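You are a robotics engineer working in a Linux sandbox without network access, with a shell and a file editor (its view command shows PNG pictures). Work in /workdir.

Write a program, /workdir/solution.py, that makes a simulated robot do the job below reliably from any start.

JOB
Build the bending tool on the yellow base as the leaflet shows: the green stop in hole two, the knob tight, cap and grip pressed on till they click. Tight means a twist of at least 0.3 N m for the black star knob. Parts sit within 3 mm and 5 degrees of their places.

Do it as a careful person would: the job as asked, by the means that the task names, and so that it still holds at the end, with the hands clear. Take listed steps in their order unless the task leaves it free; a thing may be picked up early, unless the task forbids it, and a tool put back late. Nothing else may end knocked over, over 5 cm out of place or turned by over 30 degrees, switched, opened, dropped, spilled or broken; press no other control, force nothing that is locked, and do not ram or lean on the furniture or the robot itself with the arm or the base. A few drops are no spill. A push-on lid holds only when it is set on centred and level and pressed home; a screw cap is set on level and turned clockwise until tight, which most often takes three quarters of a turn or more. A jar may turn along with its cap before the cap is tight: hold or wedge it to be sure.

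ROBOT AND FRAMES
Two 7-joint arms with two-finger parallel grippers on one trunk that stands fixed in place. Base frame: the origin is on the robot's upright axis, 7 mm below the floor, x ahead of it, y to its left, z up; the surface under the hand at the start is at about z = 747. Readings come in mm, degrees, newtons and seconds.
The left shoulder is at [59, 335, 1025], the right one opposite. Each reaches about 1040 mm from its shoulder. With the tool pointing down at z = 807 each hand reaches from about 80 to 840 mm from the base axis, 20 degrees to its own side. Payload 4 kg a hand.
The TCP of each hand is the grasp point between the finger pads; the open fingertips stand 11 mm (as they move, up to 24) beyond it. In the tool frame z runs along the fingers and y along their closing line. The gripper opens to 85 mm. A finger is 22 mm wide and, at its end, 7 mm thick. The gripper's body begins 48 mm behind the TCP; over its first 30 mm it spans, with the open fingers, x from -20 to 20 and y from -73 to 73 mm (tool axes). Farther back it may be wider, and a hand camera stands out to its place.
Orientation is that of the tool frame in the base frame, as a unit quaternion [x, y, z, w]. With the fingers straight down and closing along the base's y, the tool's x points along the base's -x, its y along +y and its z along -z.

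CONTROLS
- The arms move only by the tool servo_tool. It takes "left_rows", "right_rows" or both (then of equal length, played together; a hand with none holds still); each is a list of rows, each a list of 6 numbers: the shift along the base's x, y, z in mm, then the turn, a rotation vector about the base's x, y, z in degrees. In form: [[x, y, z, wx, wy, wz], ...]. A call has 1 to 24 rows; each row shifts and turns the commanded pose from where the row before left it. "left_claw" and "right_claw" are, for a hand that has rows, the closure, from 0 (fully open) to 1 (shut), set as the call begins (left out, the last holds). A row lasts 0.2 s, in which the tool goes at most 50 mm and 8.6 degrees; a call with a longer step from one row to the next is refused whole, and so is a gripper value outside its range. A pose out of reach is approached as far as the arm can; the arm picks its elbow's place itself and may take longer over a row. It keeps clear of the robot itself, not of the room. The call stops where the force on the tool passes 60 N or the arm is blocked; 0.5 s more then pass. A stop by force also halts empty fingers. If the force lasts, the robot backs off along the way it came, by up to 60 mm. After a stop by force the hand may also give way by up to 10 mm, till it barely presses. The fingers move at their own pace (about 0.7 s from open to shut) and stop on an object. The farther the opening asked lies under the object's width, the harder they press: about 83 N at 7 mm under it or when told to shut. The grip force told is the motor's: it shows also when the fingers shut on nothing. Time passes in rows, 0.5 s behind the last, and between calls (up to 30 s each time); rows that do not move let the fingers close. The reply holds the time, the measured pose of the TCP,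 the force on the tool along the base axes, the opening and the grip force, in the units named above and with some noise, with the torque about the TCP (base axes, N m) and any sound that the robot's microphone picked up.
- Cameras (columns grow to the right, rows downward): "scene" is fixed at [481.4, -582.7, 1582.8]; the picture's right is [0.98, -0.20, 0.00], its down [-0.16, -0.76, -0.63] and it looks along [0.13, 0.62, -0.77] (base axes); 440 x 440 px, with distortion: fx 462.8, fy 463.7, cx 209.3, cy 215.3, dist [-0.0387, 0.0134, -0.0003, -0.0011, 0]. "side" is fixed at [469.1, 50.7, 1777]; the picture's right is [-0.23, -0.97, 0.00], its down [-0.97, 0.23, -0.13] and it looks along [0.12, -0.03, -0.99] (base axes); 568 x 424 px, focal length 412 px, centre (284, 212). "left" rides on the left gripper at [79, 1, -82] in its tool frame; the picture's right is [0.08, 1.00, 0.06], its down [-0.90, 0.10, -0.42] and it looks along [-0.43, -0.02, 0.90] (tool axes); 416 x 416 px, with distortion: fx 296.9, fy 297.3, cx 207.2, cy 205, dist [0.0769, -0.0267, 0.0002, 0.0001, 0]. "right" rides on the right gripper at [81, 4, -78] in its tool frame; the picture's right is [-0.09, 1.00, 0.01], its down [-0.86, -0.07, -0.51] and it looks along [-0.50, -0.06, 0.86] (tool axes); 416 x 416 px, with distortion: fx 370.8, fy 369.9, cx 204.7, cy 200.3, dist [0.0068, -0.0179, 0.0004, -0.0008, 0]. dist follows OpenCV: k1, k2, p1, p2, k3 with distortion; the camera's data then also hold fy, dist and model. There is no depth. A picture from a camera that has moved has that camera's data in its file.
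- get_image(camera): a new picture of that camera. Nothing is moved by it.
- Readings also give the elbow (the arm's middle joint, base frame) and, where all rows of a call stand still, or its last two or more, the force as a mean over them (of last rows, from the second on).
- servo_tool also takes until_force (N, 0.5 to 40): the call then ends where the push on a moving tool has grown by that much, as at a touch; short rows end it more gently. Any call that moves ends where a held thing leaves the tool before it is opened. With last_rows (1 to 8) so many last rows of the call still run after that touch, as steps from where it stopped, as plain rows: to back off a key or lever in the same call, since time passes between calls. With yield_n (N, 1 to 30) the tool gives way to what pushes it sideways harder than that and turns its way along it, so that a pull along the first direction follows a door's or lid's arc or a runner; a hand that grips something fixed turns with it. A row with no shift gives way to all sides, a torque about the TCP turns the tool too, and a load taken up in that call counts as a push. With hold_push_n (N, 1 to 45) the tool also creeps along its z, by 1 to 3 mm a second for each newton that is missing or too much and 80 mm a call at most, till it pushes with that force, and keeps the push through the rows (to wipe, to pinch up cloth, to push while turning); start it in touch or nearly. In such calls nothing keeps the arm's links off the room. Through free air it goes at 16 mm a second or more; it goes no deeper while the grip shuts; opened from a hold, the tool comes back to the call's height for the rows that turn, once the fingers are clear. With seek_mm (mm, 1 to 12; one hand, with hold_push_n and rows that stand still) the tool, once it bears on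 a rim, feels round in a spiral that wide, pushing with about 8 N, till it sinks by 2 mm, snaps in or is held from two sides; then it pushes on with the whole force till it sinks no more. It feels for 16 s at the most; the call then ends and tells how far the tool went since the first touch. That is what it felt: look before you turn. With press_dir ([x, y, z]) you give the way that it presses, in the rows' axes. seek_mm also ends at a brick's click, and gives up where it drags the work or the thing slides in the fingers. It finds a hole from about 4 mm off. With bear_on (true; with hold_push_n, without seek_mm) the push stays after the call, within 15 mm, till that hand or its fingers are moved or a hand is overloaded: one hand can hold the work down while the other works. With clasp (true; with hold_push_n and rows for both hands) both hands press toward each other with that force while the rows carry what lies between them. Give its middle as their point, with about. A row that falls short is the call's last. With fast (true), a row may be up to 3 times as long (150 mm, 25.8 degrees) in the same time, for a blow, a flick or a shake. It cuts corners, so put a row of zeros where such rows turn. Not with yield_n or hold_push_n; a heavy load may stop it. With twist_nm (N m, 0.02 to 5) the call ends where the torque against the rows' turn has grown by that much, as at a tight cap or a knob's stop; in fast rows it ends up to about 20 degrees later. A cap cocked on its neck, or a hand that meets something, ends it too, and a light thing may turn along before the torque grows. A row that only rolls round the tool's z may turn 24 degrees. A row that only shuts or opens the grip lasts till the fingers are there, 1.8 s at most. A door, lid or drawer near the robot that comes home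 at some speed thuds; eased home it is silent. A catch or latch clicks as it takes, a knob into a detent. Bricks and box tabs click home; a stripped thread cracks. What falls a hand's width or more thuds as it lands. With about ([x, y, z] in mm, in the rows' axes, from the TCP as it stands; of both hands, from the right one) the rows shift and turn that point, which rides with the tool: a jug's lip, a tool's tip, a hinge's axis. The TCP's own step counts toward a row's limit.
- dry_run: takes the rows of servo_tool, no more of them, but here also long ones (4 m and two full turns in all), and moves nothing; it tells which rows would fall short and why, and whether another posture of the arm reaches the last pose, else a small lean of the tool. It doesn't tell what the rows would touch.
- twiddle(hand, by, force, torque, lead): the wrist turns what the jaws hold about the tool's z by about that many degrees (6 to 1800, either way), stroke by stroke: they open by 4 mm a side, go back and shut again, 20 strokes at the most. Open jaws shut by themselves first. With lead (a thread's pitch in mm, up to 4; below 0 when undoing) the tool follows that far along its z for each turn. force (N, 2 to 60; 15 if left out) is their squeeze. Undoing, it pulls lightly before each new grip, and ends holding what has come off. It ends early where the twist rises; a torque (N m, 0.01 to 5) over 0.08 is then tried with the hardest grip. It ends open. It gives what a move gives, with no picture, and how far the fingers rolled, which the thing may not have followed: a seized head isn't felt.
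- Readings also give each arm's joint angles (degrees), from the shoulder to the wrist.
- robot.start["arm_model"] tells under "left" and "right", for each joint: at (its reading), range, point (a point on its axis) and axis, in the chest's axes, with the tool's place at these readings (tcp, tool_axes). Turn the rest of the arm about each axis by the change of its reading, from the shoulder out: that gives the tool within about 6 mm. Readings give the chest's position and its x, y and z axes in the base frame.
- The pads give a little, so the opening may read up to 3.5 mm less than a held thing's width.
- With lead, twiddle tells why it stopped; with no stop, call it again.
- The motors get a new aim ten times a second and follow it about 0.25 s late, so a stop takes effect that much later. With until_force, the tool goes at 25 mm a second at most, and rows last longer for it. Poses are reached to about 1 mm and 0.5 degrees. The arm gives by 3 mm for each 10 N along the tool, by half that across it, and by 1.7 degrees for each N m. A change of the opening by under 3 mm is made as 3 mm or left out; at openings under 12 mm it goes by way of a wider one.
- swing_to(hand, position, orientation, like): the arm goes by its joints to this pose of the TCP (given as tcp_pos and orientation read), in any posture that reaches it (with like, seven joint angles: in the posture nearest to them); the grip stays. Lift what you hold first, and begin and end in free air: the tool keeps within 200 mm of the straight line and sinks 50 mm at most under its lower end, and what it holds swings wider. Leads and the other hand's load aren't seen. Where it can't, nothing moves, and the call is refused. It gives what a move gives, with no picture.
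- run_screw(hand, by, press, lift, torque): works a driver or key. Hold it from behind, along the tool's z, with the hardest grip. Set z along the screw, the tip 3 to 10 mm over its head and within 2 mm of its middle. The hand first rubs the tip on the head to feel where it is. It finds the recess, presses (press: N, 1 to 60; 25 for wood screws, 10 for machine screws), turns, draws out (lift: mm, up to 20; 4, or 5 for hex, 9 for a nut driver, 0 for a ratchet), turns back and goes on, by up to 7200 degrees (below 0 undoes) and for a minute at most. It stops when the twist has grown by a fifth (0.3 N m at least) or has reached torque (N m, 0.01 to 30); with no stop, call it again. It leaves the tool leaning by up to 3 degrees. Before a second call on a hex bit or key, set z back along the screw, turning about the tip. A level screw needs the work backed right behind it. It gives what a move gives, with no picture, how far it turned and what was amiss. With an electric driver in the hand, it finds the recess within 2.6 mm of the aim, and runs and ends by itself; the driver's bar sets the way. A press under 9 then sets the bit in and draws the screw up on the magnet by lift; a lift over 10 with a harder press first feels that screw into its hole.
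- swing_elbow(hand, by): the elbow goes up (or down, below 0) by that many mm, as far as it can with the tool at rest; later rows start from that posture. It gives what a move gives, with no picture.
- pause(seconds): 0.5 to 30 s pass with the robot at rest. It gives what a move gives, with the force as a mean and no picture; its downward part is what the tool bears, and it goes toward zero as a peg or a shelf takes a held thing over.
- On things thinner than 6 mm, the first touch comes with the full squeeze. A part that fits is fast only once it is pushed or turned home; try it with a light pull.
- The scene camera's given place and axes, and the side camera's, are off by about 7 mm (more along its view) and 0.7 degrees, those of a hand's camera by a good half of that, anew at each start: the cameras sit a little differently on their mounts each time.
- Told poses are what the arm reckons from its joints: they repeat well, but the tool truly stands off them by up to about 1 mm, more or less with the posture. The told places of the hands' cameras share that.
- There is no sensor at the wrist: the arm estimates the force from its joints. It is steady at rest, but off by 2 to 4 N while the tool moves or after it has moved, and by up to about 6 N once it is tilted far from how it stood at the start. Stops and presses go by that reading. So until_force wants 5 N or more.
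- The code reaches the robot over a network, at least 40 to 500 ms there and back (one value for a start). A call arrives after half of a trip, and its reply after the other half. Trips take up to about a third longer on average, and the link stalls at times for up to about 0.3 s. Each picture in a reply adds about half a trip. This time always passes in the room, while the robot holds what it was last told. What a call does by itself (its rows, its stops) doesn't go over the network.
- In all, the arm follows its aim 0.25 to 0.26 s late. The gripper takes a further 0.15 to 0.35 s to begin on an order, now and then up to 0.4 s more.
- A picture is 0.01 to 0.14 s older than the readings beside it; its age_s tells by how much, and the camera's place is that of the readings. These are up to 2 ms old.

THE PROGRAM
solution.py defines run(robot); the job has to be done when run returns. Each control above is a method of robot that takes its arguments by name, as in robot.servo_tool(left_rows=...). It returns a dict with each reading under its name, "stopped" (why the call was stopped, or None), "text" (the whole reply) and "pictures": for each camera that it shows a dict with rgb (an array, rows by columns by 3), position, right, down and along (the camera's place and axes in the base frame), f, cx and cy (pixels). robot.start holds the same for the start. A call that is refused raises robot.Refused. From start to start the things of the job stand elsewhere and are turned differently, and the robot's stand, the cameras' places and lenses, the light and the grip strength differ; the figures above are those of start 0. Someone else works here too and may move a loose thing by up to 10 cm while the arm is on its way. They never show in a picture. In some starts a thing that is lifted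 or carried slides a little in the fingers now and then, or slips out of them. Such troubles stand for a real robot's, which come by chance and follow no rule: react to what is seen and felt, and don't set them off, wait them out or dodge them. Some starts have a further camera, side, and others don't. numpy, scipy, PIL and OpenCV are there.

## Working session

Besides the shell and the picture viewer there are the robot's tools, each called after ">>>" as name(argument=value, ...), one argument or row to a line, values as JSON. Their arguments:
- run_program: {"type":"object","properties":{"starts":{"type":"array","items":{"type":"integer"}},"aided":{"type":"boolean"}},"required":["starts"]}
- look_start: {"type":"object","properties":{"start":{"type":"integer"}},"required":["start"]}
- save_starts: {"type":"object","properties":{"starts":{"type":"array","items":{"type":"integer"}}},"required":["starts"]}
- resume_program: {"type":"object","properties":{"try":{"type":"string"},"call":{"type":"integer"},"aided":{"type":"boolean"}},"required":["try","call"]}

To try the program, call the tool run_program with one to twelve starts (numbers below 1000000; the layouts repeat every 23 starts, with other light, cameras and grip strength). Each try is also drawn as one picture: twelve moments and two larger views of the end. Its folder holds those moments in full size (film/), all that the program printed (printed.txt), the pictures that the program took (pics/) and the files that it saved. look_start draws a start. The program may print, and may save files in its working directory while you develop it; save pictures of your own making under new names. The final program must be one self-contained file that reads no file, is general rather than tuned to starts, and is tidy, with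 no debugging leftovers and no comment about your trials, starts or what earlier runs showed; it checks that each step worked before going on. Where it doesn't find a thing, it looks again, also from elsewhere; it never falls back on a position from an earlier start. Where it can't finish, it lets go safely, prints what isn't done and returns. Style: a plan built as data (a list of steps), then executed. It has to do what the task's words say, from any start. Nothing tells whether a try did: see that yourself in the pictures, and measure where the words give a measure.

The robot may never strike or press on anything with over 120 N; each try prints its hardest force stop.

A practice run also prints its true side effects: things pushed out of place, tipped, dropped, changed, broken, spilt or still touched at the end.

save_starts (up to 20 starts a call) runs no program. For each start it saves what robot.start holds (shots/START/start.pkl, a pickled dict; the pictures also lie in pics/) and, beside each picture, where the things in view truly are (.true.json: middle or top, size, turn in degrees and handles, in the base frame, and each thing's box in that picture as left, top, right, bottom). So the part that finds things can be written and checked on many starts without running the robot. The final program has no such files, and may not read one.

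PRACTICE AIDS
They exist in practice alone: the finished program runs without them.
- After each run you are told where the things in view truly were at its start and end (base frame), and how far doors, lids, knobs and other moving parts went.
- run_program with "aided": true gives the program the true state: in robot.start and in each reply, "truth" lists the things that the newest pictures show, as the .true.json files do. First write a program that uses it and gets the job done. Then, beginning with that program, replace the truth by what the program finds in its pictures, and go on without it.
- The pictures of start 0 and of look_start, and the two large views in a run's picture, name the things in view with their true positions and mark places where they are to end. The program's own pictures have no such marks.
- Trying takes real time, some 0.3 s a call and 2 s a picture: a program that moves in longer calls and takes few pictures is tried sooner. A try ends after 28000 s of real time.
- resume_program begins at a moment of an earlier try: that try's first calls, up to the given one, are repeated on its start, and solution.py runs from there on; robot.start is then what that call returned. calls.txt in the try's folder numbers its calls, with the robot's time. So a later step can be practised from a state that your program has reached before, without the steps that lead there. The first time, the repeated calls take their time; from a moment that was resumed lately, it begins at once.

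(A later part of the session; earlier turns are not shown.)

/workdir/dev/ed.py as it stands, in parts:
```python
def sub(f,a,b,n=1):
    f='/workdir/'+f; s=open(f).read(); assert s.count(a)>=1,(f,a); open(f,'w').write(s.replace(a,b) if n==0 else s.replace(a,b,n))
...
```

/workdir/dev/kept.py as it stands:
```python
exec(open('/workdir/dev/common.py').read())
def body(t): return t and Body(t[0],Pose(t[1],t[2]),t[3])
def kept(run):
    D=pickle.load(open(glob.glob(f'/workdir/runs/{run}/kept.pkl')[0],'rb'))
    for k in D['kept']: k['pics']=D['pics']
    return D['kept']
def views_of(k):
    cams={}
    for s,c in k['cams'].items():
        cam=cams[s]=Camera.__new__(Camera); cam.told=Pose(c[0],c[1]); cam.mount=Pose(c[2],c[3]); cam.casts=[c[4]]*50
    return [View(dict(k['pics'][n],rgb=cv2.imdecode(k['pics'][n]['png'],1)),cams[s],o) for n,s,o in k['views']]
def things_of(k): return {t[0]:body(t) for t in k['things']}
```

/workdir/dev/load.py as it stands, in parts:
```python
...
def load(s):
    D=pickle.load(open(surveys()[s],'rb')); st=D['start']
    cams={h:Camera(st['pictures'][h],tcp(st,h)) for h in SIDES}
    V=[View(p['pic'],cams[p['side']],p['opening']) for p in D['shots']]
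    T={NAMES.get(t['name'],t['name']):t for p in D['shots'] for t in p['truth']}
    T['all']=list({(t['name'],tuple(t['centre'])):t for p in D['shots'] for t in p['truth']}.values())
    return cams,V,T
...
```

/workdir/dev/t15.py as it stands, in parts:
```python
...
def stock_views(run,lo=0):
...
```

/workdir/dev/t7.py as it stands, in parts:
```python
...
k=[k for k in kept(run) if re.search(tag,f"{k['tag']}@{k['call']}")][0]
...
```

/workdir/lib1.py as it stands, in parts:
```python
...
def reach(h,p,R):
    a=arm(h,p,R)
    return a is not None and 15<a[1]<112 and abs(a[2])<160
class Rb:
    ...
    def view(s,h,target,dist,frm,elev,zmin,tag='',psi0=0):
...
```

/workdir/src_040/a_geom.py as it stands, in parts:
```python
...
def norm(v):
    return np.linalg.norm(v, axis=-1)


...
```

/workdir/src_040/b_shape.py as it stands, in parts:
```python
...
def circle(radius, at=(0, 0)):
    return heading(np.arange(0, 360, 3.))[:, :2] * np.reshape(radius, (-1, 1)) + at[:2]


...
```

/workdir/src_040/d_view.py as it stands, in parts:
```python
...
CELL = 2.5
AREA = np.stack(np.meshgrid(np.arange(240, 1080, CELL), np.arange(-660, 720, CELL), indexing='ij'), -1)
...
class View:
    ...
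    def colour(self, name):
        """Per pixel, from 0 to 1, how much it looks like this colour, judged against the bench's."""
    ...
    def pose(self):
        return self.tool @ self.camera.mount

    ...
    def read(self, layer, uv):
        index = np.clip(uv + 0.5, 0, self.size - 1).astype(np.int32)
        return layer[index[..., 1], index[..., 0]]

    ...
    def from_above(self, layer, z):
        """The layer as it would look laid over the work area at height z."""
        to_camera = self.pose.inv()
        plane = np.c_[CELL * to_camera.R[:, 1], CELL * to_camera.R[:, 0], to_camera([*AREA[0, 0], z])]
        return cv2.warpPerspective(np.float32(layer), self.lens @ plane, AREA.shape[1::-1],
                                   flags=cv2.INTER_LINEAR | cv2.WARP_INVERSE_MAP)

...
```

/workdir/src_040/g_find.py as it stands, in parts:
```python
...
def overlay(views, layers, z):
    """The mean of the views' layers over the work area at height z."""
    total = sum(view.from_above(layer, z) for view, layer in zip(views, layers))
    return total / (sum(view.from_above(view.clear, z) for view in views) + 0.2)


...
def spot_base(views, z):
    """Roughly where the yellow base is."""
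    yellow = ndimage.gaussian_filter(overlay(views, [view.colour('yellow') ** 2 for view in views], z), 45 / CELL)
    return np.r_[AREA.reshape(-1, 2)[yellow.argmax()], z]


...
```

View /workdir/pics/m.png

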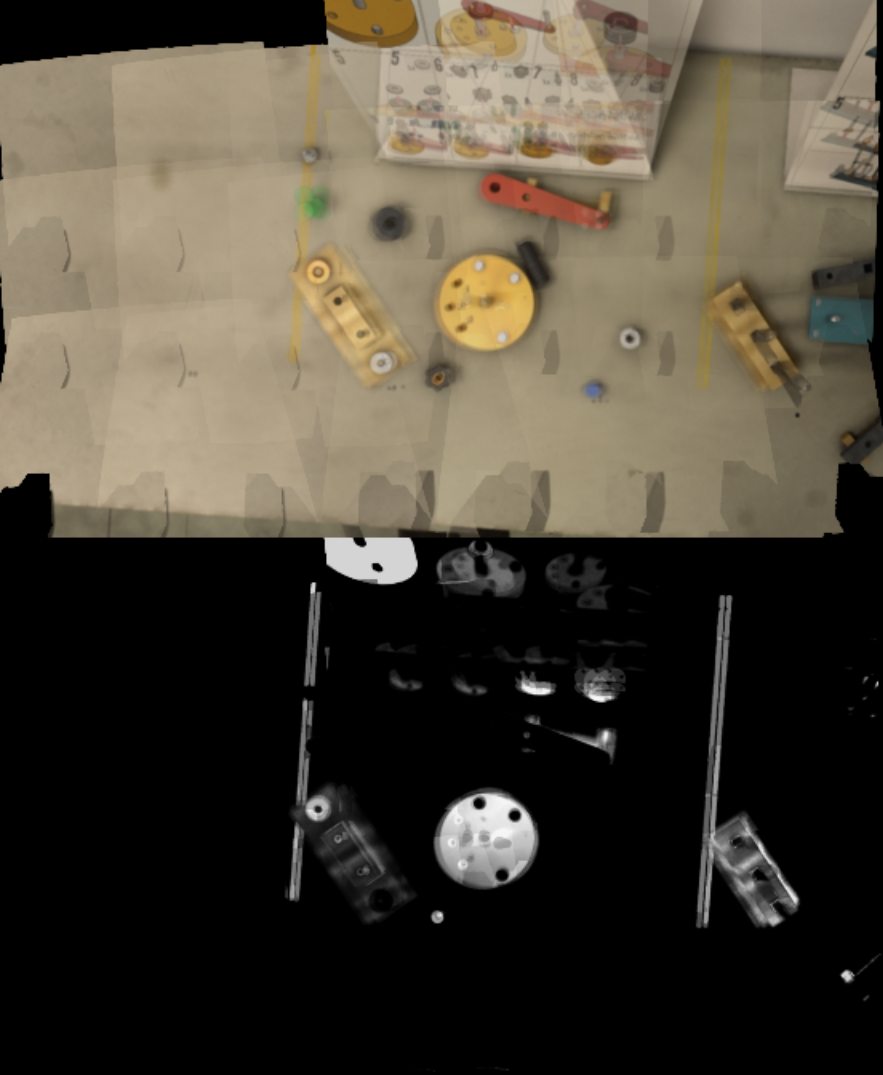

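```bash
cd /workdir && export OMP_NUM_THREADS=1 && cat > dev/t16.py <<'E'
import sys,os
args=sys.argv[1:]; sys.argv=sys.argv[:1]
exec(open('/workdir/dev/t15.py').read())
done=set()
for d in sorted(sum((glob.glob('/workdir/runs/'+a) for a in args),[]),reverse=True):
    run=os.path.basename(d)
    if run[4:] in done: continue
    try: V,T=stock_views(run)
    except Exception as e: continue
    if len(V)<26: continue
    done.add(run[4:]); V=V[:18]; z=762
    y=overlay(V,[v.colour('yellow')**2 for v in V],z); n=sum(v.from_above(v.clear,z) for v in V)
    near=norm(AREA-T['base'].pose.p[:2])<110; out=[]
    for g in (ndimage.gaussian_filter(y,18), ndimage.gaussian_filter(y*(n>2.5),18,mode='constant'),ndimage.gaussian_filter(y*(n>2.5)*(norm(AREA)<950),18,mode='constant')):
        out.append(f'{g[near].max():.2f}/{g[~near].max():.2f} {AREA[~near][g[~near].argmax()]}')
    print(run,T['base'].pose.p[:2].round(),n[norm(AREA-T['base'].pose.p[:2])<70].min().round(1),*out,flush=True)
E
python dev/t16.py '041*' '036*' '035*' '034*' '033*' '032*' '025*'
```

```text
041_start55 [612. 187.] 3.0 0.56/0.28 [992.5 435. ] 0.56/0.20 [645.  452.5] 0.56/0.20 [645.  452.5]
041_start54 [ 674. -122.] 3.0 0.61/0.41 [725.   87.5] 0.61/0.41 [725.   87.5] 0.61/0.41 [725.   87.5]
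041_start50 [635. 175.] 3.0 0.63/0.40 [1077.5  340. ] 0.63/0.19 [1037.5  302.5] 0.63/0.15 [612.5 282.5]
041_start49 [612. 154.] 2.0 0.72/0.33 [ 652.5 -297.5] 0.72/0.32 [ 652.5 -297.5] 0.72/0.32 [ 652.5 -297.5]
041_start48 [595.  71.] 2.0 0.66/0.37 [967.5 147.5] 0.65/0.34 [967.5 145. ] 0.65/0.33 [620.  332.5]
041_start47 [650.  54.] 3.0 0.62/0.19 [1017.5  225. ] 0.62/0.14 [672.5 162.5] 0.62/0.14 [672.5 162.5]
041_start45 [608. -33.] 3.0 0.56/0.59 [1077.5  135. ] 0.56/0.21 [ 582.5 -420. ] 0.56/0.21 [ 582.5 -420. ]
041_start44 [630. -39.] 3.0 0.71/0.43 [ 595.  -422.5] 0.71/0.43 [ 595.  -422.5] 0.71/0.43 [ 595.  -422.5]
041_start43 [577.  10.] 3.0 0.59/0.26 [967.5  70. ] 0.59/0.15 [642.5 235. ] 0.59/0.15 [642.5 235. ]
036_start42 [653. -31.] 3.0 0.59/0.53 [787.5 205. ] 0.59/0.53 [787.5 205. ] 0.59/0.53 [787.5 205. ]
036_start41 [596. -45.] 3.0 0.65/0.24 [977.5  65. ] 0.65/0.20 [705.  -62.5] 0.65/0.20 [705.  -62.5]
036_start39 [637.   3.] 3.0 0.59/0.20 [1077.5   12.5] 0.59/0.14 [687.5 -95. ] 0.59/0.14 [687.5 -95. ]
036_start38 [635. 127.] 3.0 0.65/0.25 [1077.5  275. ] 0.65/0.15 [662.5 372.5] 0.65/0.15 [662.5 372.5]
036_start37 [624. -39.] 3.0 0.71/0.37 [1077.5   65. ] 0.71/0.19 [637.5  70. ] 0.71/0.19 [637.5  70. ]
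036_start33 [676.  68.] 3.0 0.54/0.41 [ 797.5 -335. ] 0.54/0.40 [ 795.  -337.5] 0.54/0.40 [ 795.  -337.5]
036_start30 [666. -72.] 3.0 0.70/0.37 [ 625. -500.] 0.70/0.34 [732.5 175. ] 0.70/0.34 [732.5 175. ]
036_start29 [627.  41.] 4.0 0.67/0.51 [1077.5  110. ] 0.67/0.46 [617.5 292.5] 0.67/0.46 [617.5 292.5]
036_start28 [647.  33.] 3.0 0.73/0.30 [ 765. -365.] 0.73/0.30 [ 762.5 -365. ] 0.73/0.30 [ 762.5 -365. ]
036_start23 [692.   4.] 3.0 0.66/0.58 [637.5 250. ] 0.66/0.58 [637.5 250. ] 0.66/0.58 [637.5 250. ]
036_start22 [607. -33.] 3.0 0.70/0.52 [607.5 195. ] 0.70/0.52 [607.5 195. ] 0.70/0.52 [607.5 195. ]
036_start17 [641.  99.] 3.0 0.64/0.23 [707.5 355. ] 0.64/0.23 [707.5 355. ] 0.64/0.23 [707.5 355. ]
035_start36 [636. -28.] 3.8 0.66/0.36 [1077.5  -85. ] 0.66/0.27 [690.   67.5] 0.66/0.27 [690.   67.5]
035_start35 [708. -38.] 4.0 0.54/0.20 [790. 165.] 0.54/0.20 [790. 165.] 0.54/0.20 [790. 165.]
035_start34 [624. -19.] 3.0 0.59/0.37 [1077.5  207.5] 0.59/0.28 [ 762.5 -420. ] 0.59/0.28 [ 762.5 -420. ]
035_start32 [612. 187.] 2.2 0.67/0.36 [1005.   282.5] 0.67/0.31 [1000.   282.5] 0.67/0.18 [652.5 455. ]
035_start31 [ 673. -122.] 3.0 0.64/0.23 [1077.5  -97.5] 0.64/0.18 [755.   87.5] 0.64/0.18 [755.   87.5]
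035_start27 [633. 174.] 4.0 0.63/0.37 [1077.5  317.5] 0.63/0.30 [652.5 395. ] 0.63/0.30 [652.5 395. ]
035_start26 [612. 154.] 2.0 0.73/0.33 [ 650.  -297.5] 0.72/0.33 [ 650.  -297.5] 0.72/0.33 [ 650.  -297.5]
035_start25 [595.  71.] 3.0 0.63/0.53 [615. 340.] 0.63/0.53 [612.5 337.5] 0.63/0.53 [612.5 337.5]
034_start7 [666. -72.] 3.0 0.70/0.18 [752.5 175. ] 0.70/0.18 [752.5 175. ] 0.70/0.18 [752.5 175. ]
034_start12 [649. -79.] 3.0 0.60/0.33 [1077.5 -177.5] 0.60/0.26 [707.5 110. ] 0.60/0.26 [707.5 110. ]
034_start10 [675.  69.] 3.0 0.65/0.14 [617.5 162.5] 0.65/0.14 [610.  157.5] 0.65/0.14 [610.  157.5]
034_start1 [651.  54.] 3.0 0.70/0.47 [1077.5  122.5] 0.70/0.26 [750.   5.] 0.70/0.26 [750.   5.]
033_start21 [629. -38.] 3.0 0.73/0.40 [1077.5   -7.5] 0.73/0.18 [570.  55.] 0.73/0.18 [570.  55.]
033_start20 [578.  10.] 4.0 0.67/0.29 [982.5  37.5] 0.67/0.25 [615.  232.5] 0.67/0.25 [615.  232.5]
033_start19 [653. -32.] 3.0 0.70/0.17 [ 607.5 -132.5] 0.70/0.17 [ 607.5 -132.5] 0.70/0.17 [ 607.5 -132.5]
033_start18 [597. -45.] 3.0 0.73/0.47 [ 602.5 -455. ] 0.73/0.43 [ 592.5 -445. ] 0.73/0.43 [ 592.5 -445. ]
033_start16 [636.   2.] 3.0 0.60/0.35 [1077.5   22.5] 0.60/0.33 [732.5 260. ] 0.60/0.33 [732.5 260. ]
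033_start15 [635. 127.] 2.9 0.62/0.48 [1077.5  247.5] 0.62/0.32 [ 702.5 -262.5] 0.62/0.32 [ 702.5 -262.5]
032_start8 [ 673. -121.] 3.0 0.58/0.18 [1077.5  -95. ] 0.58/0.14 [690.  -12.5] 0.58/0.14 [690.  -12.5]
032_start6 [627.  41.] 2.0 0.58/0.22 [632.5 300. ] 0.58/0.21 [632.5 300. ] 0.58/0.21 [632.5 300. ]
032_start5 [647.  33.] 3.0 0.71/0.34 [ 765. -365.] 0.71/0.34 [ 765. -365.] 0.71/0.34 [ 765. -365.]
032_start4 [635. 174.] 2.0 0.67/0.37 [ 682.5 -275. ] 0.66/0.37 [ 682.5 -275. ] 0.66/0.37 [ 682.5 -275. ]
032_start14 [625. -40.] 3.0 0.67/0.39 [1077.5   32.5] 0.67/0.35 [700.  172.5] 0.67/0.35 [700.  172.5]
025_start3 [612. 154.] 3.0 0.71/0.36 [1077.5  210. ] 0.71/0.34 [725. 395.] 0.71/0.34 [722.5 395. ]
025_start13 [636. -28.] 3.0 0.67/0.37 [ 565. -385.] 0.67/0.37 [ 565. -385.] 0.67/0.37 [ 565. -385.]
025_start11 [623. -17.] 2.0 0.65/0.34 [1022.5  132.5] 0.64/0.24 [ 750. -430.] 0.64/0.24 [ 750. -430.]
025_start0 [692.   4.] 3.0 0.67/0.32 [ 857.5 -372.5] 0.67/0.19 [695. 270.] 0.67/0.19 [695. 270.]
```

```bash
cd /workdir && ./lg 041_start54 0 1750 'track|sight|hover|twist|shut |hold |poke 0|parked' | tail -42; ./lg 041_start55 0 9999 'track|sight|hover|twist|poke 0|parked' | tail -32
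```

```text
1332 locate pin [1041.48 17.06 752.56] [-0.07 -0.42 -10.62] 0.00 0.14 [0.1] err [498.5 9.1 22.5] tilt 104
1332 found pin [1038.29 -147.3 748.91] 103.50 0.26 err [500.2 -134.6 -8.2] tilt 104
1333 locate pin [1038.29 -147.3 748.91] [0. 0. 0.] 103.50 0.00 [0.] err [500.2 -134.6 -8.2] tilt 104
1333 found pin [1021.57 -138.64 776.09] 103.50 0.24 err [485.2 -126.4 19.] tilt 104
1334 locate pin [1021.57 -138.64 776.09] [0. 0. 0.] 103.50 0.00 [0.] err [485.2 -126.4 19.] tilt 104
1391 found pin [1038.55 -83.59 744.24] 0.00 0.24 err [495.6 -91.6 14.1] tilt 104
1404 locate pin [1036.56 -83.53 751.3] [-1.99 0.06 7.06] 0.00 0.09 [-0.] err [493.6 -91.5 21.2] tilt 104
1404 found pin [1009.89 58.46 776.08] 103.50 0.21 err [472.3 29.9 19.] tilt 104
1417 locate pin [1005.64 56.03 794.77] [-4.25 -2.43 18.68] 103.50 0.15 [0.04] err [464.5 26.8 37.7] tilt 104
1417 found pin [722.23 -524.58 755.8] 103.50 0.19 err [200.3 -535.6 -1.3] tilt 104
1439 locate pin [719.36 -524.31 740.66] [-2.87 0.27 -15.14] 81.83 0.22 [0.12] err [197.4 -537.6 -8.2] tilt 104
1439 SETBACK the pin was not found 
1443 == step 6 pin
1450 lever 0 -0.24 [-0.03 0.15 -0.11] 0.71 True err [0.5 0.2 -0.1] tilt 1
1450 askew -0.24
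1463 locate pin [1036.56 -84.38 744.1] [-1.99 -0.79 -0.14] 0.00 0.08 [-0.02] err [493.6 -92.4 14.] tilt 104
1476 found pin [1002.25 143.51 757.51] 103.50 0.22 err [467. 155.3 0.4] tilt 104
1489 locate pin [1004.01 142.39 756.3] [1.75 -1.12 -1.21] 103.50 0.06 [0.04] err [466.6 154.9 -0.8] tilt 104
1489 found pin [1007.37 -277.5 756.07] 103.50 0.22 err [479.4 -300.6 -1.] tilt 104
1502 locate pin [1008.41 -275.69 761.63] [1.04 1.81 5.56] 103.50 0.20 [0.12] err [478. -300.9 4.5] tilt 104
1502 found pin [1019.83 121.1 779.33] 103.50 0.19 err [455.6 113.9 22.2] tilt 104
1515 locate pin [1022.13 121.9 775.12] [2.3 0.79 -4.2] 103.50 0.10 [-0.09] err [458.1 117.4 18.] tilt 104
1572 found pin [556.96 2.49 743.52] 0.00 0.24 err [14. -5.5 13.4] tilt 104
1587 locate pin [556.11 3.62 744.41] [-0.85 1.13 0.89] 0.00 0.23 [0.04] err [13.1 -4.4 14.3] tilt 104
1587 found pin [996.59 -373.33 762.12] 103.50 0.21 err [459.7 -360.9 5.] tilt 104
1588 locate pin [996.59 -373.33 762.12] [0. 0. 0.] 103.50 0.00 [0.] err [459.7 -360.9 5.] tilt 104
1588 found pin [891.16 -413.02 748.05] 0.00 0.19 err [348.2 -421. 18.] tilt 104
1589 locate pin [891.16 -413.02 748.05] [0. 0. 0.] 0.00 0.00 [0.] err [348.2 -421. 18.] tilt 104
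1646 found pin [1038. -111.83 734.34] 0.00 0.26 err [495. -119.8 4.2] tilt 104
1659 locate pin [1030.34 -112.88 743.] [-7.66 -1.06 8.66] 0.00 0.11 [-0.02] err [487.3 -120.9 12.9] tilt 104
1659 found pin [1012.98 57. 776.38] 103.50 0.23 err [475.1 28.3 19.3] tilt 104
1672 locate pin [1018.19 56.18 766.55] [5.21 -0.82 -9.83] 103.50 0.14 [0.07] err [481.4 27.8 9.4] tilt 104
1672 found pin [714.41 -517.93 781.2] 103.50 0.18 err [191.8 -532.2 24.1] tilt 104
1689 locate pin [712.79 -516.46 778.57] [-1.62 1.47 -2.63] 103.50 0.16 [0.08] err [190.3 -530.3 21.5] tilt 104
1689 SETBACK the pin was not found 
1693 == step 6 pin
1706 found pin [1004.8 -276.85 759.46] 103.50 0.22 err [477.7 -299. 2.3] tilt 104
1719 locate pin [1008.34 -278.87 758.05] [3.54 -2.02 -1.4] 103.50 0.17 [0.08] err [481. -301.3 0.9] tilt 104
1719 found pin [1002.52 142.24 759.67] 103.50 0.22 err [465.2 154.8 2.6] tilt 104
1732 locate pin [1008.09 141.66 756.91] [5.57 -0.58 -2.75] 103.50 0.06 [0.05] err [465.6 155. -0.2] tilt 104
1732 found pin [1021.4 30.64 749.9] 103.50 0.18 err [457.3 25.5 -7.2] tilt 104
1745 locate pin [1022.25 34.6 750.17] [0.85 3.97 0.27] 103.50 0.04 [0.01] err [458. 25.5 -6.9] tilt 104
863 askew -0.16
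870 locate cap [382.18 6.45 745.12] [-1.15 0.41 -0.05] 0.00 0.70 [0.81] err [-0.8 0.5 0.1] tilt 0
870 fit cap left cost 0.18 pick yaw -125 slant 0 [464. 48. 25. 38. -57.] place [617. 135. 820.] yaw -40 slant 1 [609. 41. 17. 64. -9.]
884 shut 0.09 21.60 21.82 48.7 [0.38 -0.27 0.] 0.65 err [-0.4 -1.2 0.5] tilt 0
888 hold -0.07 [-0.03 0.04 0.] 0.70 21.60 -2.30 err [0.5 0.1 -0.3] tilt 0
891 INJECT drop cap [533.4 87.9 856.1]
891 SETBACK injected 
895 == step 8 cap
909 found cap [420.41 77.96 759.72] 180.00 0.92 err [-0.6 -0. 0.8] tilt 180
923 locate cap [420.58 77.81 759.95] [0.17 -0.15 0.23] 180.00 0.70 [0.84] err [-0.4 -0.2 1.] tilt 180
930 lever 0 -0.17 [0.03 0.1 -0.05] 0.63 True err [-0.6 0.2 0.] tilt 1
930 askew -0.17
944 locate cap [420.6 77.9 759.75] [0.02 0.09 0.33] 180.00 0.64 [0.81] err [-0.4 -0.1 0.8] tilt 180
944 aside cap inf right cost 7.48 pick yaw 129 slant 48 [563. 29. 37. 58. 131.] place [405. 72. 756.] yaw -60 slant 42 [505. 36. 41. 43. -52.]
957 shut 0.17 21.20 21.82 47.7 [0.77 0.42 0.] 0.54 err [0.7 0.1 0.5] tilt 180
961 hold -0.45 [0.03 0.01 -0.] 0.49 21.20 0.10 err [0.6 -0.1 -0.1] tilt 180
962 !! stopped stopped in row 14 (right hand): the held thing left the tool [420.7, 64.6, 851.7] [-0.2, 5.3, 0.7] [-0.71, 0.06, 0.11] [4.7, 54.2, -34.2, 88.0, -22.0, 51.0
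962 SETBACK the right hand was stopped (stopped in row 14 (right hand): the held thing left the tool) 
963 !! heard thud, thud
967 == step 8 cap
1095 SETBACK the cap was not found 
1099 == step 8 cap
1226 SETBACK the cap was not found 
1230 == step 8 cap
1357 SETBACK the cap was not found 
1361 == step 8 cap
1489 SETBACK the cap was not found 
1493 == step 8 cap
1621 SETBACK the cap was not found 
1625 == step 8 cap
1752 SETBACK the cap was not found 
1757 cpu 264.49
```

```bash
cd /workdir && export OMP_NUM_THREADS=1 && python - <<'E'
import re
s=open('dev/t16.py').read()
a=s.index("    for g in (")
b=s.index("        out.append")
s=s[:a]+"""    ring=cv2.circle(np.zeros((41,41),np.uint8),(20,20),20,1)
    y2=y*(n>1.5)*(norm(AREA)<950)
    y1=overlay(V,[v.colour('yellow') for v in V],z)*(n>1.5)*(norm(AREA)<950)
    for g in (cv2.erode(ndimage.gaussian_filter(y2,5),ring),cv2.erode(ndimage.gaussian_filter(y1,5),ring)):
"""+s[b:]
s=s.replace("{AREA[~near][g[~near].argmax()]}')","{(AREA[near][g[near].argmax()]-T['base'].pose.p[:2]).round()}')").replace("T['base'].pose.p[:2].round(),n[norm(AREA-T['base'].pose.p[:2])<70].min().round(1),","")
open('dev/t16.py','w').write(s)
E
python dev/t16.py '041*' '036*' '035*' '034*' '033*' '032*' '025*' | sed 's/_start/ /' | paste - - 
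```

```text
041 55 0.58/0.05 [ 5. 13.] 0.66/0.10 [ 3. 13.]	041 54 0.67/0.15 [-6. 14.] 0.71/0.18 [-6. 14.]
041 50 0.67/0.07 [-10.  10.] 0.72/0.13 [-10.  10.]	041 49 0.81/0.24 [0. 9.] 0.82/0.31 [0. 9.]
041 48 0.73/0.22 [0. 2.] 0.75/0.27 [-2.  4.]	041 47 0.71/0.04 [-3. 13.] 0.74/0.12 [-5. 13.]
041 45 0.57/0.14 [4. 0.] 0.64/0.20 [-1.  5.]	041 44 0.79/0.22 [-5. 14.] 0.80/0.27 [-5. 14.]
041 43 0.62/0.09 [ 3. 15.] 0.67/0.17 [ 3. 12.]	036 42 0.63/0.35 [-5. 13.] 0.68/0.39 [-3. 11.]
036 41 0.71/0.05 [ 9. -2.] 0.76/0.12 [4. 8.]	036 39 0.62/0.09 [-2.  7.] 0.68/0.18 [-2.  7.]
036 38 0.74/0.11 [-3.  8.] 0.75/0.20 [-3.  8.]	036 37 0.81/0.04 [-1. 17.] 0.82/0.09 [-1. 14.]
036 33 0.55/0.17 [ 6. 17.] 0.61/0.19 [ 1. 17.]	036 30 0.80/0.24 [-3. 17.] 0.82/0.33 [-3. 17.]
036 29 0.75/0.22 [-5. 11.] 0.77/0.25 [-5. 11.]	036 28 0.83/0.18 [-7. 15.] 0.83/0.22 [-7. 15.]
036 23 0.74/0.30 [-12.   9.] 0.78/0.32 [-12.   9.]	036 22 0.77/0.26 [-2. 13.] 0.78/0.29 [-5. 15.]
036 17 0.74/0.16 [-4.  8.] 0.75/0.22 [-4.  8.]	035 36 0.74/0.08 [-6.  8.] 0.76/0.25 [-6.  8.]
035 35 0.57/0.06 [-5.  8.] 0.64/0.10 [-5.  8.]	035 34 0.61/0.14 [-4.  4.] 0.67/0.23 [-4.  6.]
035 32 0.75/0.05 [-5. 10.] 0.77/0.10 [-5. 10.]	035 31 0.71/0.07 [-3.  7.] 0.74/0.12 [-3.  5.]
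035 27 0.67/0.13 [-6.  6.] 0.71/0.16 [-6.  6.]	035 26 0.84/0.17 [-2. 11.] 0.84/0.27 [-2. 11.]
035 25 0.70/0.28 [-2. 14.] 0.72/0.29 [-2. 11.]	034 7 0.80/0.11 [-1. 15.] 0.81/0.22 [-1. 17.]
034 12 0.67/0.07 [4. 6.] 0.70/0.11 [4. 6.]	034 10 0.74/0.03 [-8.  9.] 0.75/0.07 [-8.  9.]
034 1 0.79/0.10 [-6. 14.] 0.80/0.19 [-6. 14.]	033 21 0.82/0.11 [-4. 15.] 0.83/0.17 [-4. 15.]
033 20 0.76/0.16 [-0.  2.] 0.77/0.25 [-0.  5.]	033 19 0.81/0.10 [-8. 10.] 0.82/0.19 [-8. 10.]
033 18 0.84/0.22 [-4. 12.] 0.85/0.23 [-4. 12.]	033 16 0.63/0.21 [-11.  10.] 0.68/0.27 [-11.  10.]
033 15 0.68/0.26 [-3.  8.] 0.72/0.31 [-3.  8.]	032 8 0.62/0.03 [-1. 16.] 0.67/0.07 [-3. 14.]
032 6 0.63/0.12 [-5. 11.] 0.69/0.19 [-5. 11.]	032 5 0.81/0.22 [-7. 14.] 0.82/0.30 [-7. 14.]
032 4 0.76/0.17 [-8. 13.] 0.77/0.19 [-8. 13.]	032 14 0.73/0.17 [-2. 12.] 0.77/0.23 [-2. 10.]
025 3 0.80/0.26 [-7. 13.] 0.83/0.33 [-10.  13.]	025 13 0.77/0.12 [-1. 15.] 0.79/0.14 [-1. 15.]
025 11 0.69/0.09 [-8. 12.] 0.75/0.19 [-8. 12.]	025 0 0.77/0.10 [-9. 11.] 0.79/0.18 [-9. 11.]
```

```bash
cd /workdir && export OMP_NUM_THREADS=1 && ./lg 041_start54 0 1330 'track|sight|hover|twist|shut |hold |poke 0|parked' | grep -n -A14 'INJECT.*pin' | head -40; cat dev/t7.py dev/t_search.py; python - <<'E'
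import pickle
D=pickle.load(open('/workdir/runs/041_start54/kept.pkl','rb'))
print([(k['tag'],k['call'],len(k['views'])) for k in D['kept'] if k['tag']=='search_pin'])
E
```

```text
75:923 INJECT drop pin [521.2 21.4 901.5]
76-923 SETBACK injected 
77-927 == step 6 pin
78-941 found pin [453.2 -173.54 774.36] 103.50 0.25 err [-110.8 -178.1 17.2] tilt 104
79-954 locate pin [451.93 -175.61 774.21] [-1.28 -2.07 -0.15] 103.50 0.06 [0.01] err [-112.1 -180.2 17.1] tilt 104
80-954 found pin [532.55 2.18 756.16] 103.50 0.21 err [10.8 -4.4 -1.] tilt 104
81-968 locate pin [531.95 3.52 757.74] [-0.6 1.34 1.58] 103.50 0.27 [0.09] err [10.2 -4.8 0.6] tilt 104
82-968 found pin [723.34 -170.03 777.13] 103.50 0.20 err [199.3 -187.8 20.] tilt 104
83-982 locate pin [722.31 -170.53 781.7] [-1.03 -0.5 4.57] 103.50 0.17 [0.13] err [198.4 -188. 24.6] tilt 104
84-1039 found pin [1046.15 -149.37 728.06] 0.00 0.31 err [503.1 -157.4 -2.] tilt 104
85-1040 locate pin [1046.15 -149.37 728.06] [0. 0. 0.] 0.00 0.00 [0.] err [503.1 -157.4 -2.] tilt 104
86-1040 found pin [1019.83 -118.87 790.63] 127.00 0.24 err [491.4 -136.6 25.5] tilt 104
87-1041 locate pin [1019.83 -118.87 790.63] [0. 0. 0.] 127.00 0.00 [0.] err [491.4 -136.6 25.5] tilt 104
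88-1041 found pin [997.4 -360.41 764.13] 103.50 0.23 err [458.3 -347.5 7.] tilt 104
89-1042 locate pin [997.4 -360.41 764.13] [0. 0. 0.] 103.50 0.00 [0.] err [458.3 -347.5 7.] tilt 104
exec(open('/workdir/dev/kept.py').read())
import re
run,tag=sys.argv[1:3]
k=[k for k in kept(run) if re.search(tag,f"{k['tag']}@{k['call']}")][0]
n=k['tag'][7:]; V=views_of(k); T=things_of(k); t=k['truth'][n]; print(t)
ims=[]
for v,(num,s,o) in zip(V,k['views']):
    uv=v.project(np.array(t['centre'],float))
    if not v.read(v.clear,uv): continue
    rgb=cv2.imdecode(k['pics'][num]['png'],1)
    h=int(sys.argv[3]) if len(sys.argv)>3 else 60
    im=cv2.getRectSubPix(rgb,(2*h,2*h),tuple(map(float,uv)))
    c=cv2.getRectSubPix(np.float32(v.colour(COLOURS[n])),(2*h,2*h),tuple(map(float,uv)))
    ims.append(np.vstack([cv2.resize(im,(300,300),interpolation=cv2.INTER_CUBIC),cv2.resize(np.dstack([np.uint8(np.clip(c,0,1)*255)]*3),(300,300))]))
cv2.imwrite('/workdir/pics/m.png',np.hstack(ims[:5])[...,::-1])
# replays the searches of runs
exec(open('/workdir/dev/kept.py').read())
import os,re
for d in sorted(sum((glob.glob('/workdir/runs/'+a) for a in sys.argv[2:]),[])):
    run=os.path.basename(d)
    K=kept(run); CL=np.unpackbits([k for k in K if k['tag']=='mark'][0]['clutter'])[:AREA[...,0].size].reshape(AREA.shape[:2])>0
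    for k in K:
        if k['tag'].startswith('search_') and re.search(sys.argv[1],f"{k['tag']}@{k['call']}"):
            n=k['tag'][7:]; V=views_of(k); T=things_of(k); t0=time.time(); t=k['truth'][n]
            C=sorted(candidates(n,all_ways(n),V,T['base'],list(T.values()),CL),key=lambda c:-c[0])
            C=[c for c in C if not any(overlap(c[1],o) for o in T.values())][:3]
            q=T['base'].local(t['centre'])
            print(run[-7:],n,k['call'],len(V),f"true tilt {t['tilt']} r {norm(q[:2]):.0f} z {q[2]:.0f} |",*[f"{s:.2f} d{norm(b.middle-t['centre']):.0f} t{angle_between(b.pose.axis,UP):.0f} |" for s,b in C],f'{time.time()-t0:.0f}s',flush=True)
[('search_pin', 941, 4), ('search_pin', 1039, 18), ('search_pin', 1099, 18), ('search_pin', 1156, 4), ('search_pin', 1220, 4), ('search_pin', 1319, 18), ('search_pin', 1391, 18), ('search_pin', 1476, 4), ('search_pin', 1572, 18), ('search_pin', 1646, 18), ('search_pin', 1706, 4), ('search_pin', 1802, 18), ('search_pin', 1876, 18), ('search_pin', 1941, 4), ('search_pin', 2037, 18), ('search_pin', 2111, 18), ('search_pin', 2171, 4), ('search_pin', 2267, 18), ('search_pin', 2354, 18), ('search_pin', 2410, 4), ('search_pin', 2506, 18), ('search_pin', 2592, 18)]
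```

```bash
cd /workdir && export OMP_NUM_THREADS=1 && cat dev/ed.py && python - <<'E'
exec(open('dev/ed.py').read())
sub('g_find','''    """Roughly where the yellow base is."""
    yellow = ndimage.gaussian_filter(overlay(views, [view.colour('yellow') ** 2 for view in views], z), 45 / CELL)
    return np.r_[AREA.reshape(-1, 2)[yellow.argmax()], z]
''','''    """Roughly where the base is: in the middle of the widest patch of yellow within reach."""
    yellow = overlay(views, [view.colour('yellow') ** 2 for view in views], z) * (norm(AREA) < 950)
    wide = cv2.erode(ndimage.gaussian_filter(yellow, 5), cv2.circle(np.zeros((41, 41), np.uint8), (20, 20), 20, 1))
    yellow *= norm(AREA - AREA.reshape(-1, 2)[wide.argmax()]) < 100
    return np.r_[AREA.reshape(-1, 2)[ndimage.gaussian_filter(yellow, 18).argmax()], z]
''')
E
grep -n -A7 'def spot_base' src/g_find.py; python dev/t7.py 041_start54 search_pin@941 50
```

```text
def sub(f,a,b,n=1):
    f='/workdir/'+f; s=open(f).read(); assert s.count(a)>=1,(f,a); open(f,'w').write(s.replace(a,b) if n==0 else s.replace(a,b,n))
def cut(f,a,b,new):
    """replace from the start of a up to the start of b"""
    f='/workdir/'+f; s=open(f).read(); i=s.index(a); j=s.index(b,i+1) if b else len(s); open(f,'w').write(s[:i]+new+s[j:])
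274:def spot_base(views, z):
275-    """Roughly where the yellow base is."""
276-    yellow = ndimage.gaussian_filter(overlay(views, [view.colour('yellow') ** 2 for view in views], z), 45 / CELL)
277-    return np.r_[AREA.reshape(-1, 2)[yellow.argmax()], z]
278-
279-
280-def measure_base(spot, views):
281-    """The base as seen from near by; None if that isn't the base."""
{'name': 'roller pin', 'centre': [543.0, 8.0, 752.0], 'size': [20.0, 20.0, 44.0], 'yaw': 84.0, 'tilt': 104, 'foot_top_z': [733.0, 770.0]}Traceback (most recent call last):
  File "<stdin>", line 2, in <module>
  File "<string>", line 2, in sub
FileNotFoundError: [Errno 2] No such file or directory: '/workdir/g_find'
```

View /workdir/pics/m.png

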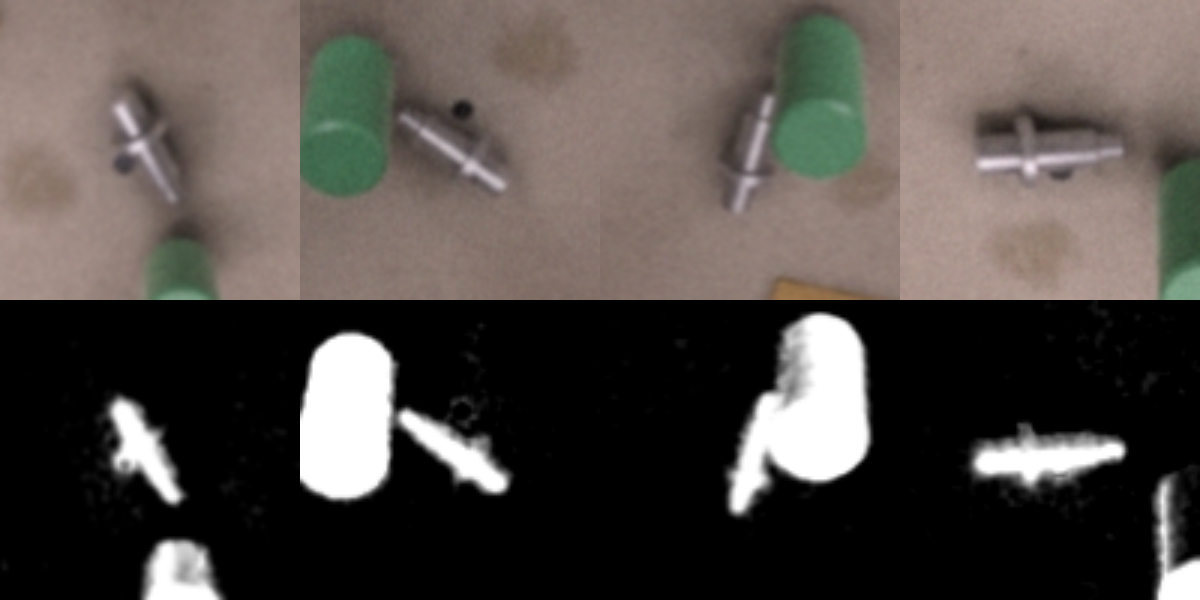

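```bash
cd /workdir && export OMP_NUM_THREADS=1 && python - <<'E'
exec(open('dev/ed.py').read())
sub('src/g_find.py','''    """Roughly where the yellow base is."""
    yellow = ndimage.gaussian_filter(overlay(views, [view.colour('yellow') ** 2 for view in views], z), 45 / CELL)
    return np.r_[AREA.reshape(-1, 2)[yellow.argmax()], z]
''','''    """Roughly where the base is: in the middle of the widest patch of yellow within reach."""
    yellow = overlay(views, [view.colour('yellow') ** 2 for view in views], z) * (norm(AREA) < 950)
    wide = cv2.erode(ndimage.gaussian_filter(yellow, 5), cv2.circle(np.zeros((41, 41), np.uint8), (20, 20), 20, 1))
    yellow *= norm(AREA - AREA.reshape(-1, 2)[wide.argmax()]) < 100
    return np.r_[AREA.reshape(-1, 2)[ndimage.gaussian_filter(yellow, 18).argmax()], z]
''')
E
python dev/see.py 041_start54 'locate_pin@968' 25 300 4; cat src/c_parts.py; sed -n 1,100p src/b_shape.py
```

```text
# ---------------------------------------------------------------- the kit, at its nominal size

PLATE, SHOULDER, POST_TOP, PITCH = 20, 74, 94.5, 1.5
HOLES = {number: 55 * heading(angle) for number, angle in ((1, 150), (2, 190), (3, 230))}
BOLTS = [60 * heading(angle) for angle in (105, 45, -60)]
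LEVER_TOP, ROLLER_SEAT, SPIGOT, SPIGOT_TOP = 22, 52, 175, 62
HEEL, BALANCE = -22 * X + LEVER_TOP * UP, 71 * X + 20 * UP


def lever_outline():
    ends = np.vstack([circle(22), circle(13, (SPIGOT, 0))]).astype(np.float32)
    return cv2.convexHull(ends)[:, 0].astype(float)


SHAPES = {
    'base': Shape(rod(150, 0, PLATE), rod(16, PLATE, SHOULDER), rod(9, SHOULDER, POST_TOP),
                  *(bore(11.4, 0, PLATE, at) for at in HOLES.values()),
                  *(rod(17.8, PLATE, PLATE + 1.5, at) for at in BOLTS),
                  *(rod(14.4, PLATE + 1.5, PLATE + 6, at) for at in BOLTS)),
    'ring': Shape(rod(36, 0, 8), bore(16.2, 0, 8)),
    'lever': Shape(rod(36, 0, 14), Prism(lever_outline(), 14, LEVER_TOP),
                   rod(12, LEVER_TOP, SPIGOT_TOP, (SPIGOT, 0), bevel=0.6),
                   bore(15.8, 0, LEVER_TOP), bore(11.8, 14, LEVER_TOP, (ROLLER_SEAT, 0))),
    'die': Shape(rod(50, 0, 6.5), rod(44, 6.5, 17.5), rod(50, 17.5, 24), bore(15.6, 0, 24)),
    'washer': Shape(rod(34, 0, 6), bore(10.4, 0, 6)),
    'knob': Shape(rod(23.5, 0, 12.5), Prism(circle(18.4 - 2.45 * np.cos(np.radians(np.arange(0, 360, 3) * 6))), 12.5, 24),
                  bore(17, 0, 24), bore(10, 0, 24)),
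    'pin': Shape(rod(12, 0, 14), rod(22, 14, 17), rod(12, 17, 37.5), rod(7.6, 37.5, 47)),
    'roller': Shape(rod(32, 0, 20), bore(11.8, 0, 20)),
    'cap': Shape(rod(22, 0, 14, bevel=0.6)),
    'grip': Shape(rod(25.8, 0, 68.3), rod(19, 68.3, 72)),
    'stop': Shape(rod(11.6, 0, 14), rod(28, 14, 68, bevel=0.4)),
    'holder': Shape(block(224, 84, 0, 3), block(99, 35, 3, 17), *(bore(13, 3, 17, (x, 0)) for x in (-32, 32)),
                    *(rod(9, 3, 13, (x, 0)) for x in (-88, 88))),
    'rest': Shape(block(106, 16, 0, 6), *(block(14, 52, 0, 18, (x, 0)) for x in (-60, 60))),
    'stand': Shape(block(170, 76, 0, 4), block(170, 50, 4, 30), *(rod(15, 30, 163, (x, 0)) for x in (-58, 0, 58)),
                   *(rod(8, 163, 177, (x, 0)) for x in (-58, 0, 58))),
    'leaflet': Shape(block(420, 306, -1, 0, (0, 153))),
}
COLOURS = {'base': 'yellow', 'ring': 'yellow', 'lever': 'red', 'die': 'black', 'washer': 'steel', 'knob': 'black',
           'pin': 'steel', 'roller': 'steel', 'cap': 'blue', 'grip': 'black', 'stop': 'green',
           'holder': 'wood', 'rest': 'wood', 'stand': 'wood'}


# ---------------------------------------------------------------- shapes

class Prism:
    """An outline (anticlockwise) drawn up from z0 to z1; a bore if hollow."""

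    def __init__(self, outline, z0, z1, hollow=False, bevel=0.3):
        closed = np.vstack([outline, outline[:1]])
        run = np.r_[0, np.cumsum(norm(np.diff(closed, axis=0)))]
        at = np.linspace(0, run[-1], int(np.clip(run[-1] / 1.5, 24, 200)), endpoint=False)
        self.ring = np.stack([np.interp(at, run, c) for c in closed.T], 1)
        self.pitch = at[1]
        self.tangent = unit(np.roll(self.ring, -1, 0) - np.roll(self.ring, 1, 0))
        self.normal = self.tangent[:, ::-1] * [1, -1]
        self.z0, self.z1, self.hollow, self.bevel = z0, z1, hollow, bevel
        self.centre = self.ring.mean(0)
        inner = self.ring - self.centre - (bevel + 0.15) * self.normal
        self.radii = np.interp(np.arange(-180, 181), bearing(inner), norm(inner), period=360)

    def covers(self, xy):
        d = xy - self.centre
        return norm(d) < self.radii[np.rint(bearing(d)).astype(int) + 180]

    def edges(self, eye):
        """Points and directions of the rims and side outlines that face the eye."""
        facing = np.sum((eye[:2] - self.ring) * self.normal, 1) > 0
        rim = self.ring + self.normal * (self.bevel if self.hollow else -self.bevel)
        points, ways = [], []
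        for z, open_to_eye in ((self.z1 - self.bevel, eye[2] > self.z1), (self.z0 + self.bevel, eye[2] < self.z0)):
            seen = (facing & (not self.hollow)) | open_to_eye
            points.append(np.c_[rim[seen], np.full(seen.sum(), z)])
            ways.append(np.c_[self.tangent[seen], np.zeros(seen.sum())])
        if not self.hollow:
            heights = np.arange(self.z0 + 1.5, self.z1 - 1, max(self.pitch, 1.5))
            for i in np.flatnonzero(facing != np.roll(facing, 1)):
                points.append(np.c_[np.tile(self.ring[i], (len(heights), 1)), heights])
                ways.append(np.tile(UP, (len(heights), 1)))
        return np.vstack(points), np.vstack(ways)

    def hides(self, points, eye):
        ray = unit(eye - points)
        rise = np.where(np.abs(ray[:, 2]) < 1e-6, 1e-6, ray[:, 2])
        ends = (np.array([[self.z0 + self.bevel + 0.1], [self.z1 - self.bevel - 0.1]]) - points[:, 2]) / rise
        flat = np.maximum(norm(ray[:, :2]), 1e-6)
        nearest = np.sum((self.centre - points[:, :2]) * ray[:, :2], 1) / flat ** 2
        first = np.maximum(np.maximum(ends.min(0), 0.2), nearest - self.radii.max() / flat)
        last = np.minimum(np.minimum(ends.max(0), norm(eye - points)), nearest + self.radii.max() / flat)
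        hidden = last > first
        t = first[hidden, None] + (last - first)[hidden, None] * np.linspace(0, 1, 7)
        hidden[hidden] = self.covers(points[hidden, None, :2] + t[..., None] * ray[hidden, None, :2]).any(1)
        return hidden

    def skin(self, step):
        """Points all over the surface."""
        ring = self.ring[::max(1, int(step / self.pitch))]
        face = grid(self.centre, self.radii.max(), step)
        face = face[self.covers(face)]
        layers = [(ring, z) for z in np.linspace(self.z0, self.z1, int((self.z1 - self.z0) / step) + 2)]
        return np.vstack([np.c_[xy, np.full(len(xy), z)] for xy, z in layers + [(face, self.z0), (face, self.z1)]])


def grid(centre, half, step):
    line = np.arange(-int(half / step), int(half / step) + 1) * step
    return np.stack(np.meshgrid(line, line, indexing='ij'), -1).reshape(-1, 2) + centre[:2]


def circle(radius, at=(0, 0)):
    return heading(np.arange(0, 360, 3.))[:, :2] * np.reshape(radius, (-1, 1)) + at[:2]


def rod(diameter, z0, z1, at=(0, 0), bevel=0.3):
    return Prism(circle(diameter / 2, at), z0, z1, bevel=bevel)


def bore(diameter, z0, z1, at=(0, 0)):
    return Prism(circle(diameter / 2, at), z0, z1, hollow=True)


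def block(length, width, z0, z1, at=(0, 0)):
    return Prism(np.array([[1, 1], [-1, 1], [-1, -1], [1, -1]]) * [length / 2, width / 2] + at[:2], z0, z1)


class Shape:
    """A rigid thing made of prisms."""

    def __init__(self, *prisms):
        self.prisms = prisms
        self.solids = [p for p in prisms if not p.hollow]
        step = max(2, max(p.radii.max() for p in prisms) / 30)
        self.skin = np.vstack([p.skin(step) for p in self.solids])
        self.middle = (self.skin.min(0) + self.skin.max(0)) / 2

    def hides(self, points, eye):
        return np.any([s.hides(points, eye) for s in self.solids], 0)

    def edges(self, eye):
        points, ways = (np.vstack(a) for a in zip(*(p.edges(eye) for p in self.prisms)))
        seen = ~self.hides(points, eye)
        return points[seen], ways[seen]
```

View /workdir/pics/m.png

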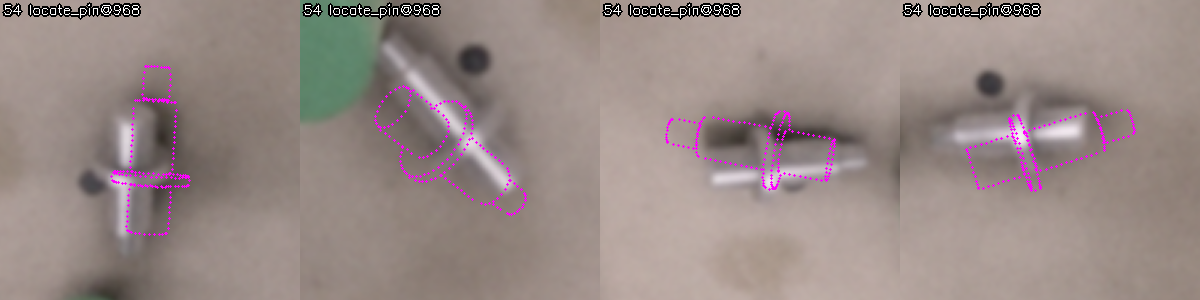

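```bash
cd /workdir && export OMP_NUM_THREADS=1 && cat > dev/t17.py <<'E'
# collects the lying-pin cases
exec(open('/workdir/dev/kept.py').read())
import os
out=[]
for d in sorted(glob.glob('/workdir/runs/03[2-9]*')+glob.glob('/workdir/runs/04*')):
    run=os.path.basename(d)
    try: K=kept(run)
    except Exception: continue
    M=[k for k in K if k['tag']=='mark' and 'clutter' in k]
    if not M: continue
    n=0
    for k in K:
        t=k['truth'].get('pin')
        if t and k['tag'] in('search_pin','locate_pin','track_pin') and t.get('tilt',0)>30 and t['centre'][2]>600 and k['views']:
            if k['tag']!='search_pin' and norm(body(k['body']).middle-t['centre'])>25: continue
            if k['tag']=='search_pin':
                n+=1
                if n>4: continue
            k=dict(k,run=run,clutter=M[0]['clutter'],pics={v[0]:k['pics'][v[0]] for v in k['views']}); out.append(k)
    c=[k for k in out if k['run']==run]
    if c: print(run,[(k['tag'][0],k['call'],len(k['views']),k['truth']['pin']['tilt']) for k in c][:12])
pickle.dump(out,open('/workdir/dev/pins.pkl','wb'))
E
python dev/t17.py
```

```text
035_start22 [('s', 703, 4, 104), ('s', 760, 18, 104), ('s', 817, 18, 104), ('s', 850, 4, 104)]
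035_start36 [('s', 862, 4, 104), ('l', 884, 4, 104), ('l', 916, 4, 104), ('l', 948, 4, 104), ('l', 981, 4, 104), ('l', 1013, 4, 104), ('l', 1046, 4, 104), ('l', 1078, 4, 104)]
036_start17 [('s', 596, 4, 104), ('l', 609, 4, 104), ('l', 631, 4, 104), ('t', 637, 1, 104), ('t', 640, 1, 104), ('l', 668, 4, 104), ('t', 674, 1, 104), ('t', 677, 1, 104), ('l', 708, 4, 104), ('t', 715, 1, 104), ('t', 718, 1, 104), ('l', 746, 4, 104)]
036_start22 [('s', 631, 4, 104), ('l', 644, 4, 104), ('l', 664, 4, 104), ('l', 695, 4, 104), ('l', 726, 4, 104), ('l', 757, 4, 104), ('l', 788, 4, 104), ('l', 819, 4, 104), ('l', 850, 4, 104)]
036_start38 [('s', 571, 4, 104), ('l', 585, 4, 104), ('l', 607, 4, 104), ('t', 612, 1, 104), ('t', 615, 1, 104), ('l', 646, 4, 104), ('t', 651, 1, 104), ('t', 654, 1, 104), ('s', 682, 4, 104), ('l', 715, 4, 104), ('l', 736, 4, 104), ('t', 741, 1, 104)]
041_start43 [('s', 835, 4, 104), ('s', 906, 18, 104), ('s', 976, 18, 104), ('l', 991, 4, 104), ('l', 1013, 4, 104), ('t', 1018, 1, 104), ('t', 1021, 1, 104), ('l', 1049, 4, 104), ('t', 1055, 1, 104), ('t', 1058, 1, 104), ('s', 1084, 4, 104), ('l', 1099, 4, 104)]
041_start47 [('s', 830, 4, 104), ('l', 844, 4, 104), ('l', 865, 4, 104), ('t', 870, 1, 104), ('t', 873, 1, 104), ('l', 902, 4, 104), ('t', 907, 1, 104), ('t', 910, 1, 104)]
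041_start54 [('s', 941, 4, 104), ('l', 968, 4, 104), ('s', 1039, 18, 104), ('s', 1099, 18, 104), ('s', 1156, 4, 104), ('l', 1185, 4, 104), ('l', 1206, 4, 104), ('l', 1262, 4, 104), ('l', 1587, 4, 104), ('l', 1817, 4, 104), ('l', 2054, 4, 104), ('l', 2282, 4, 104)]
```

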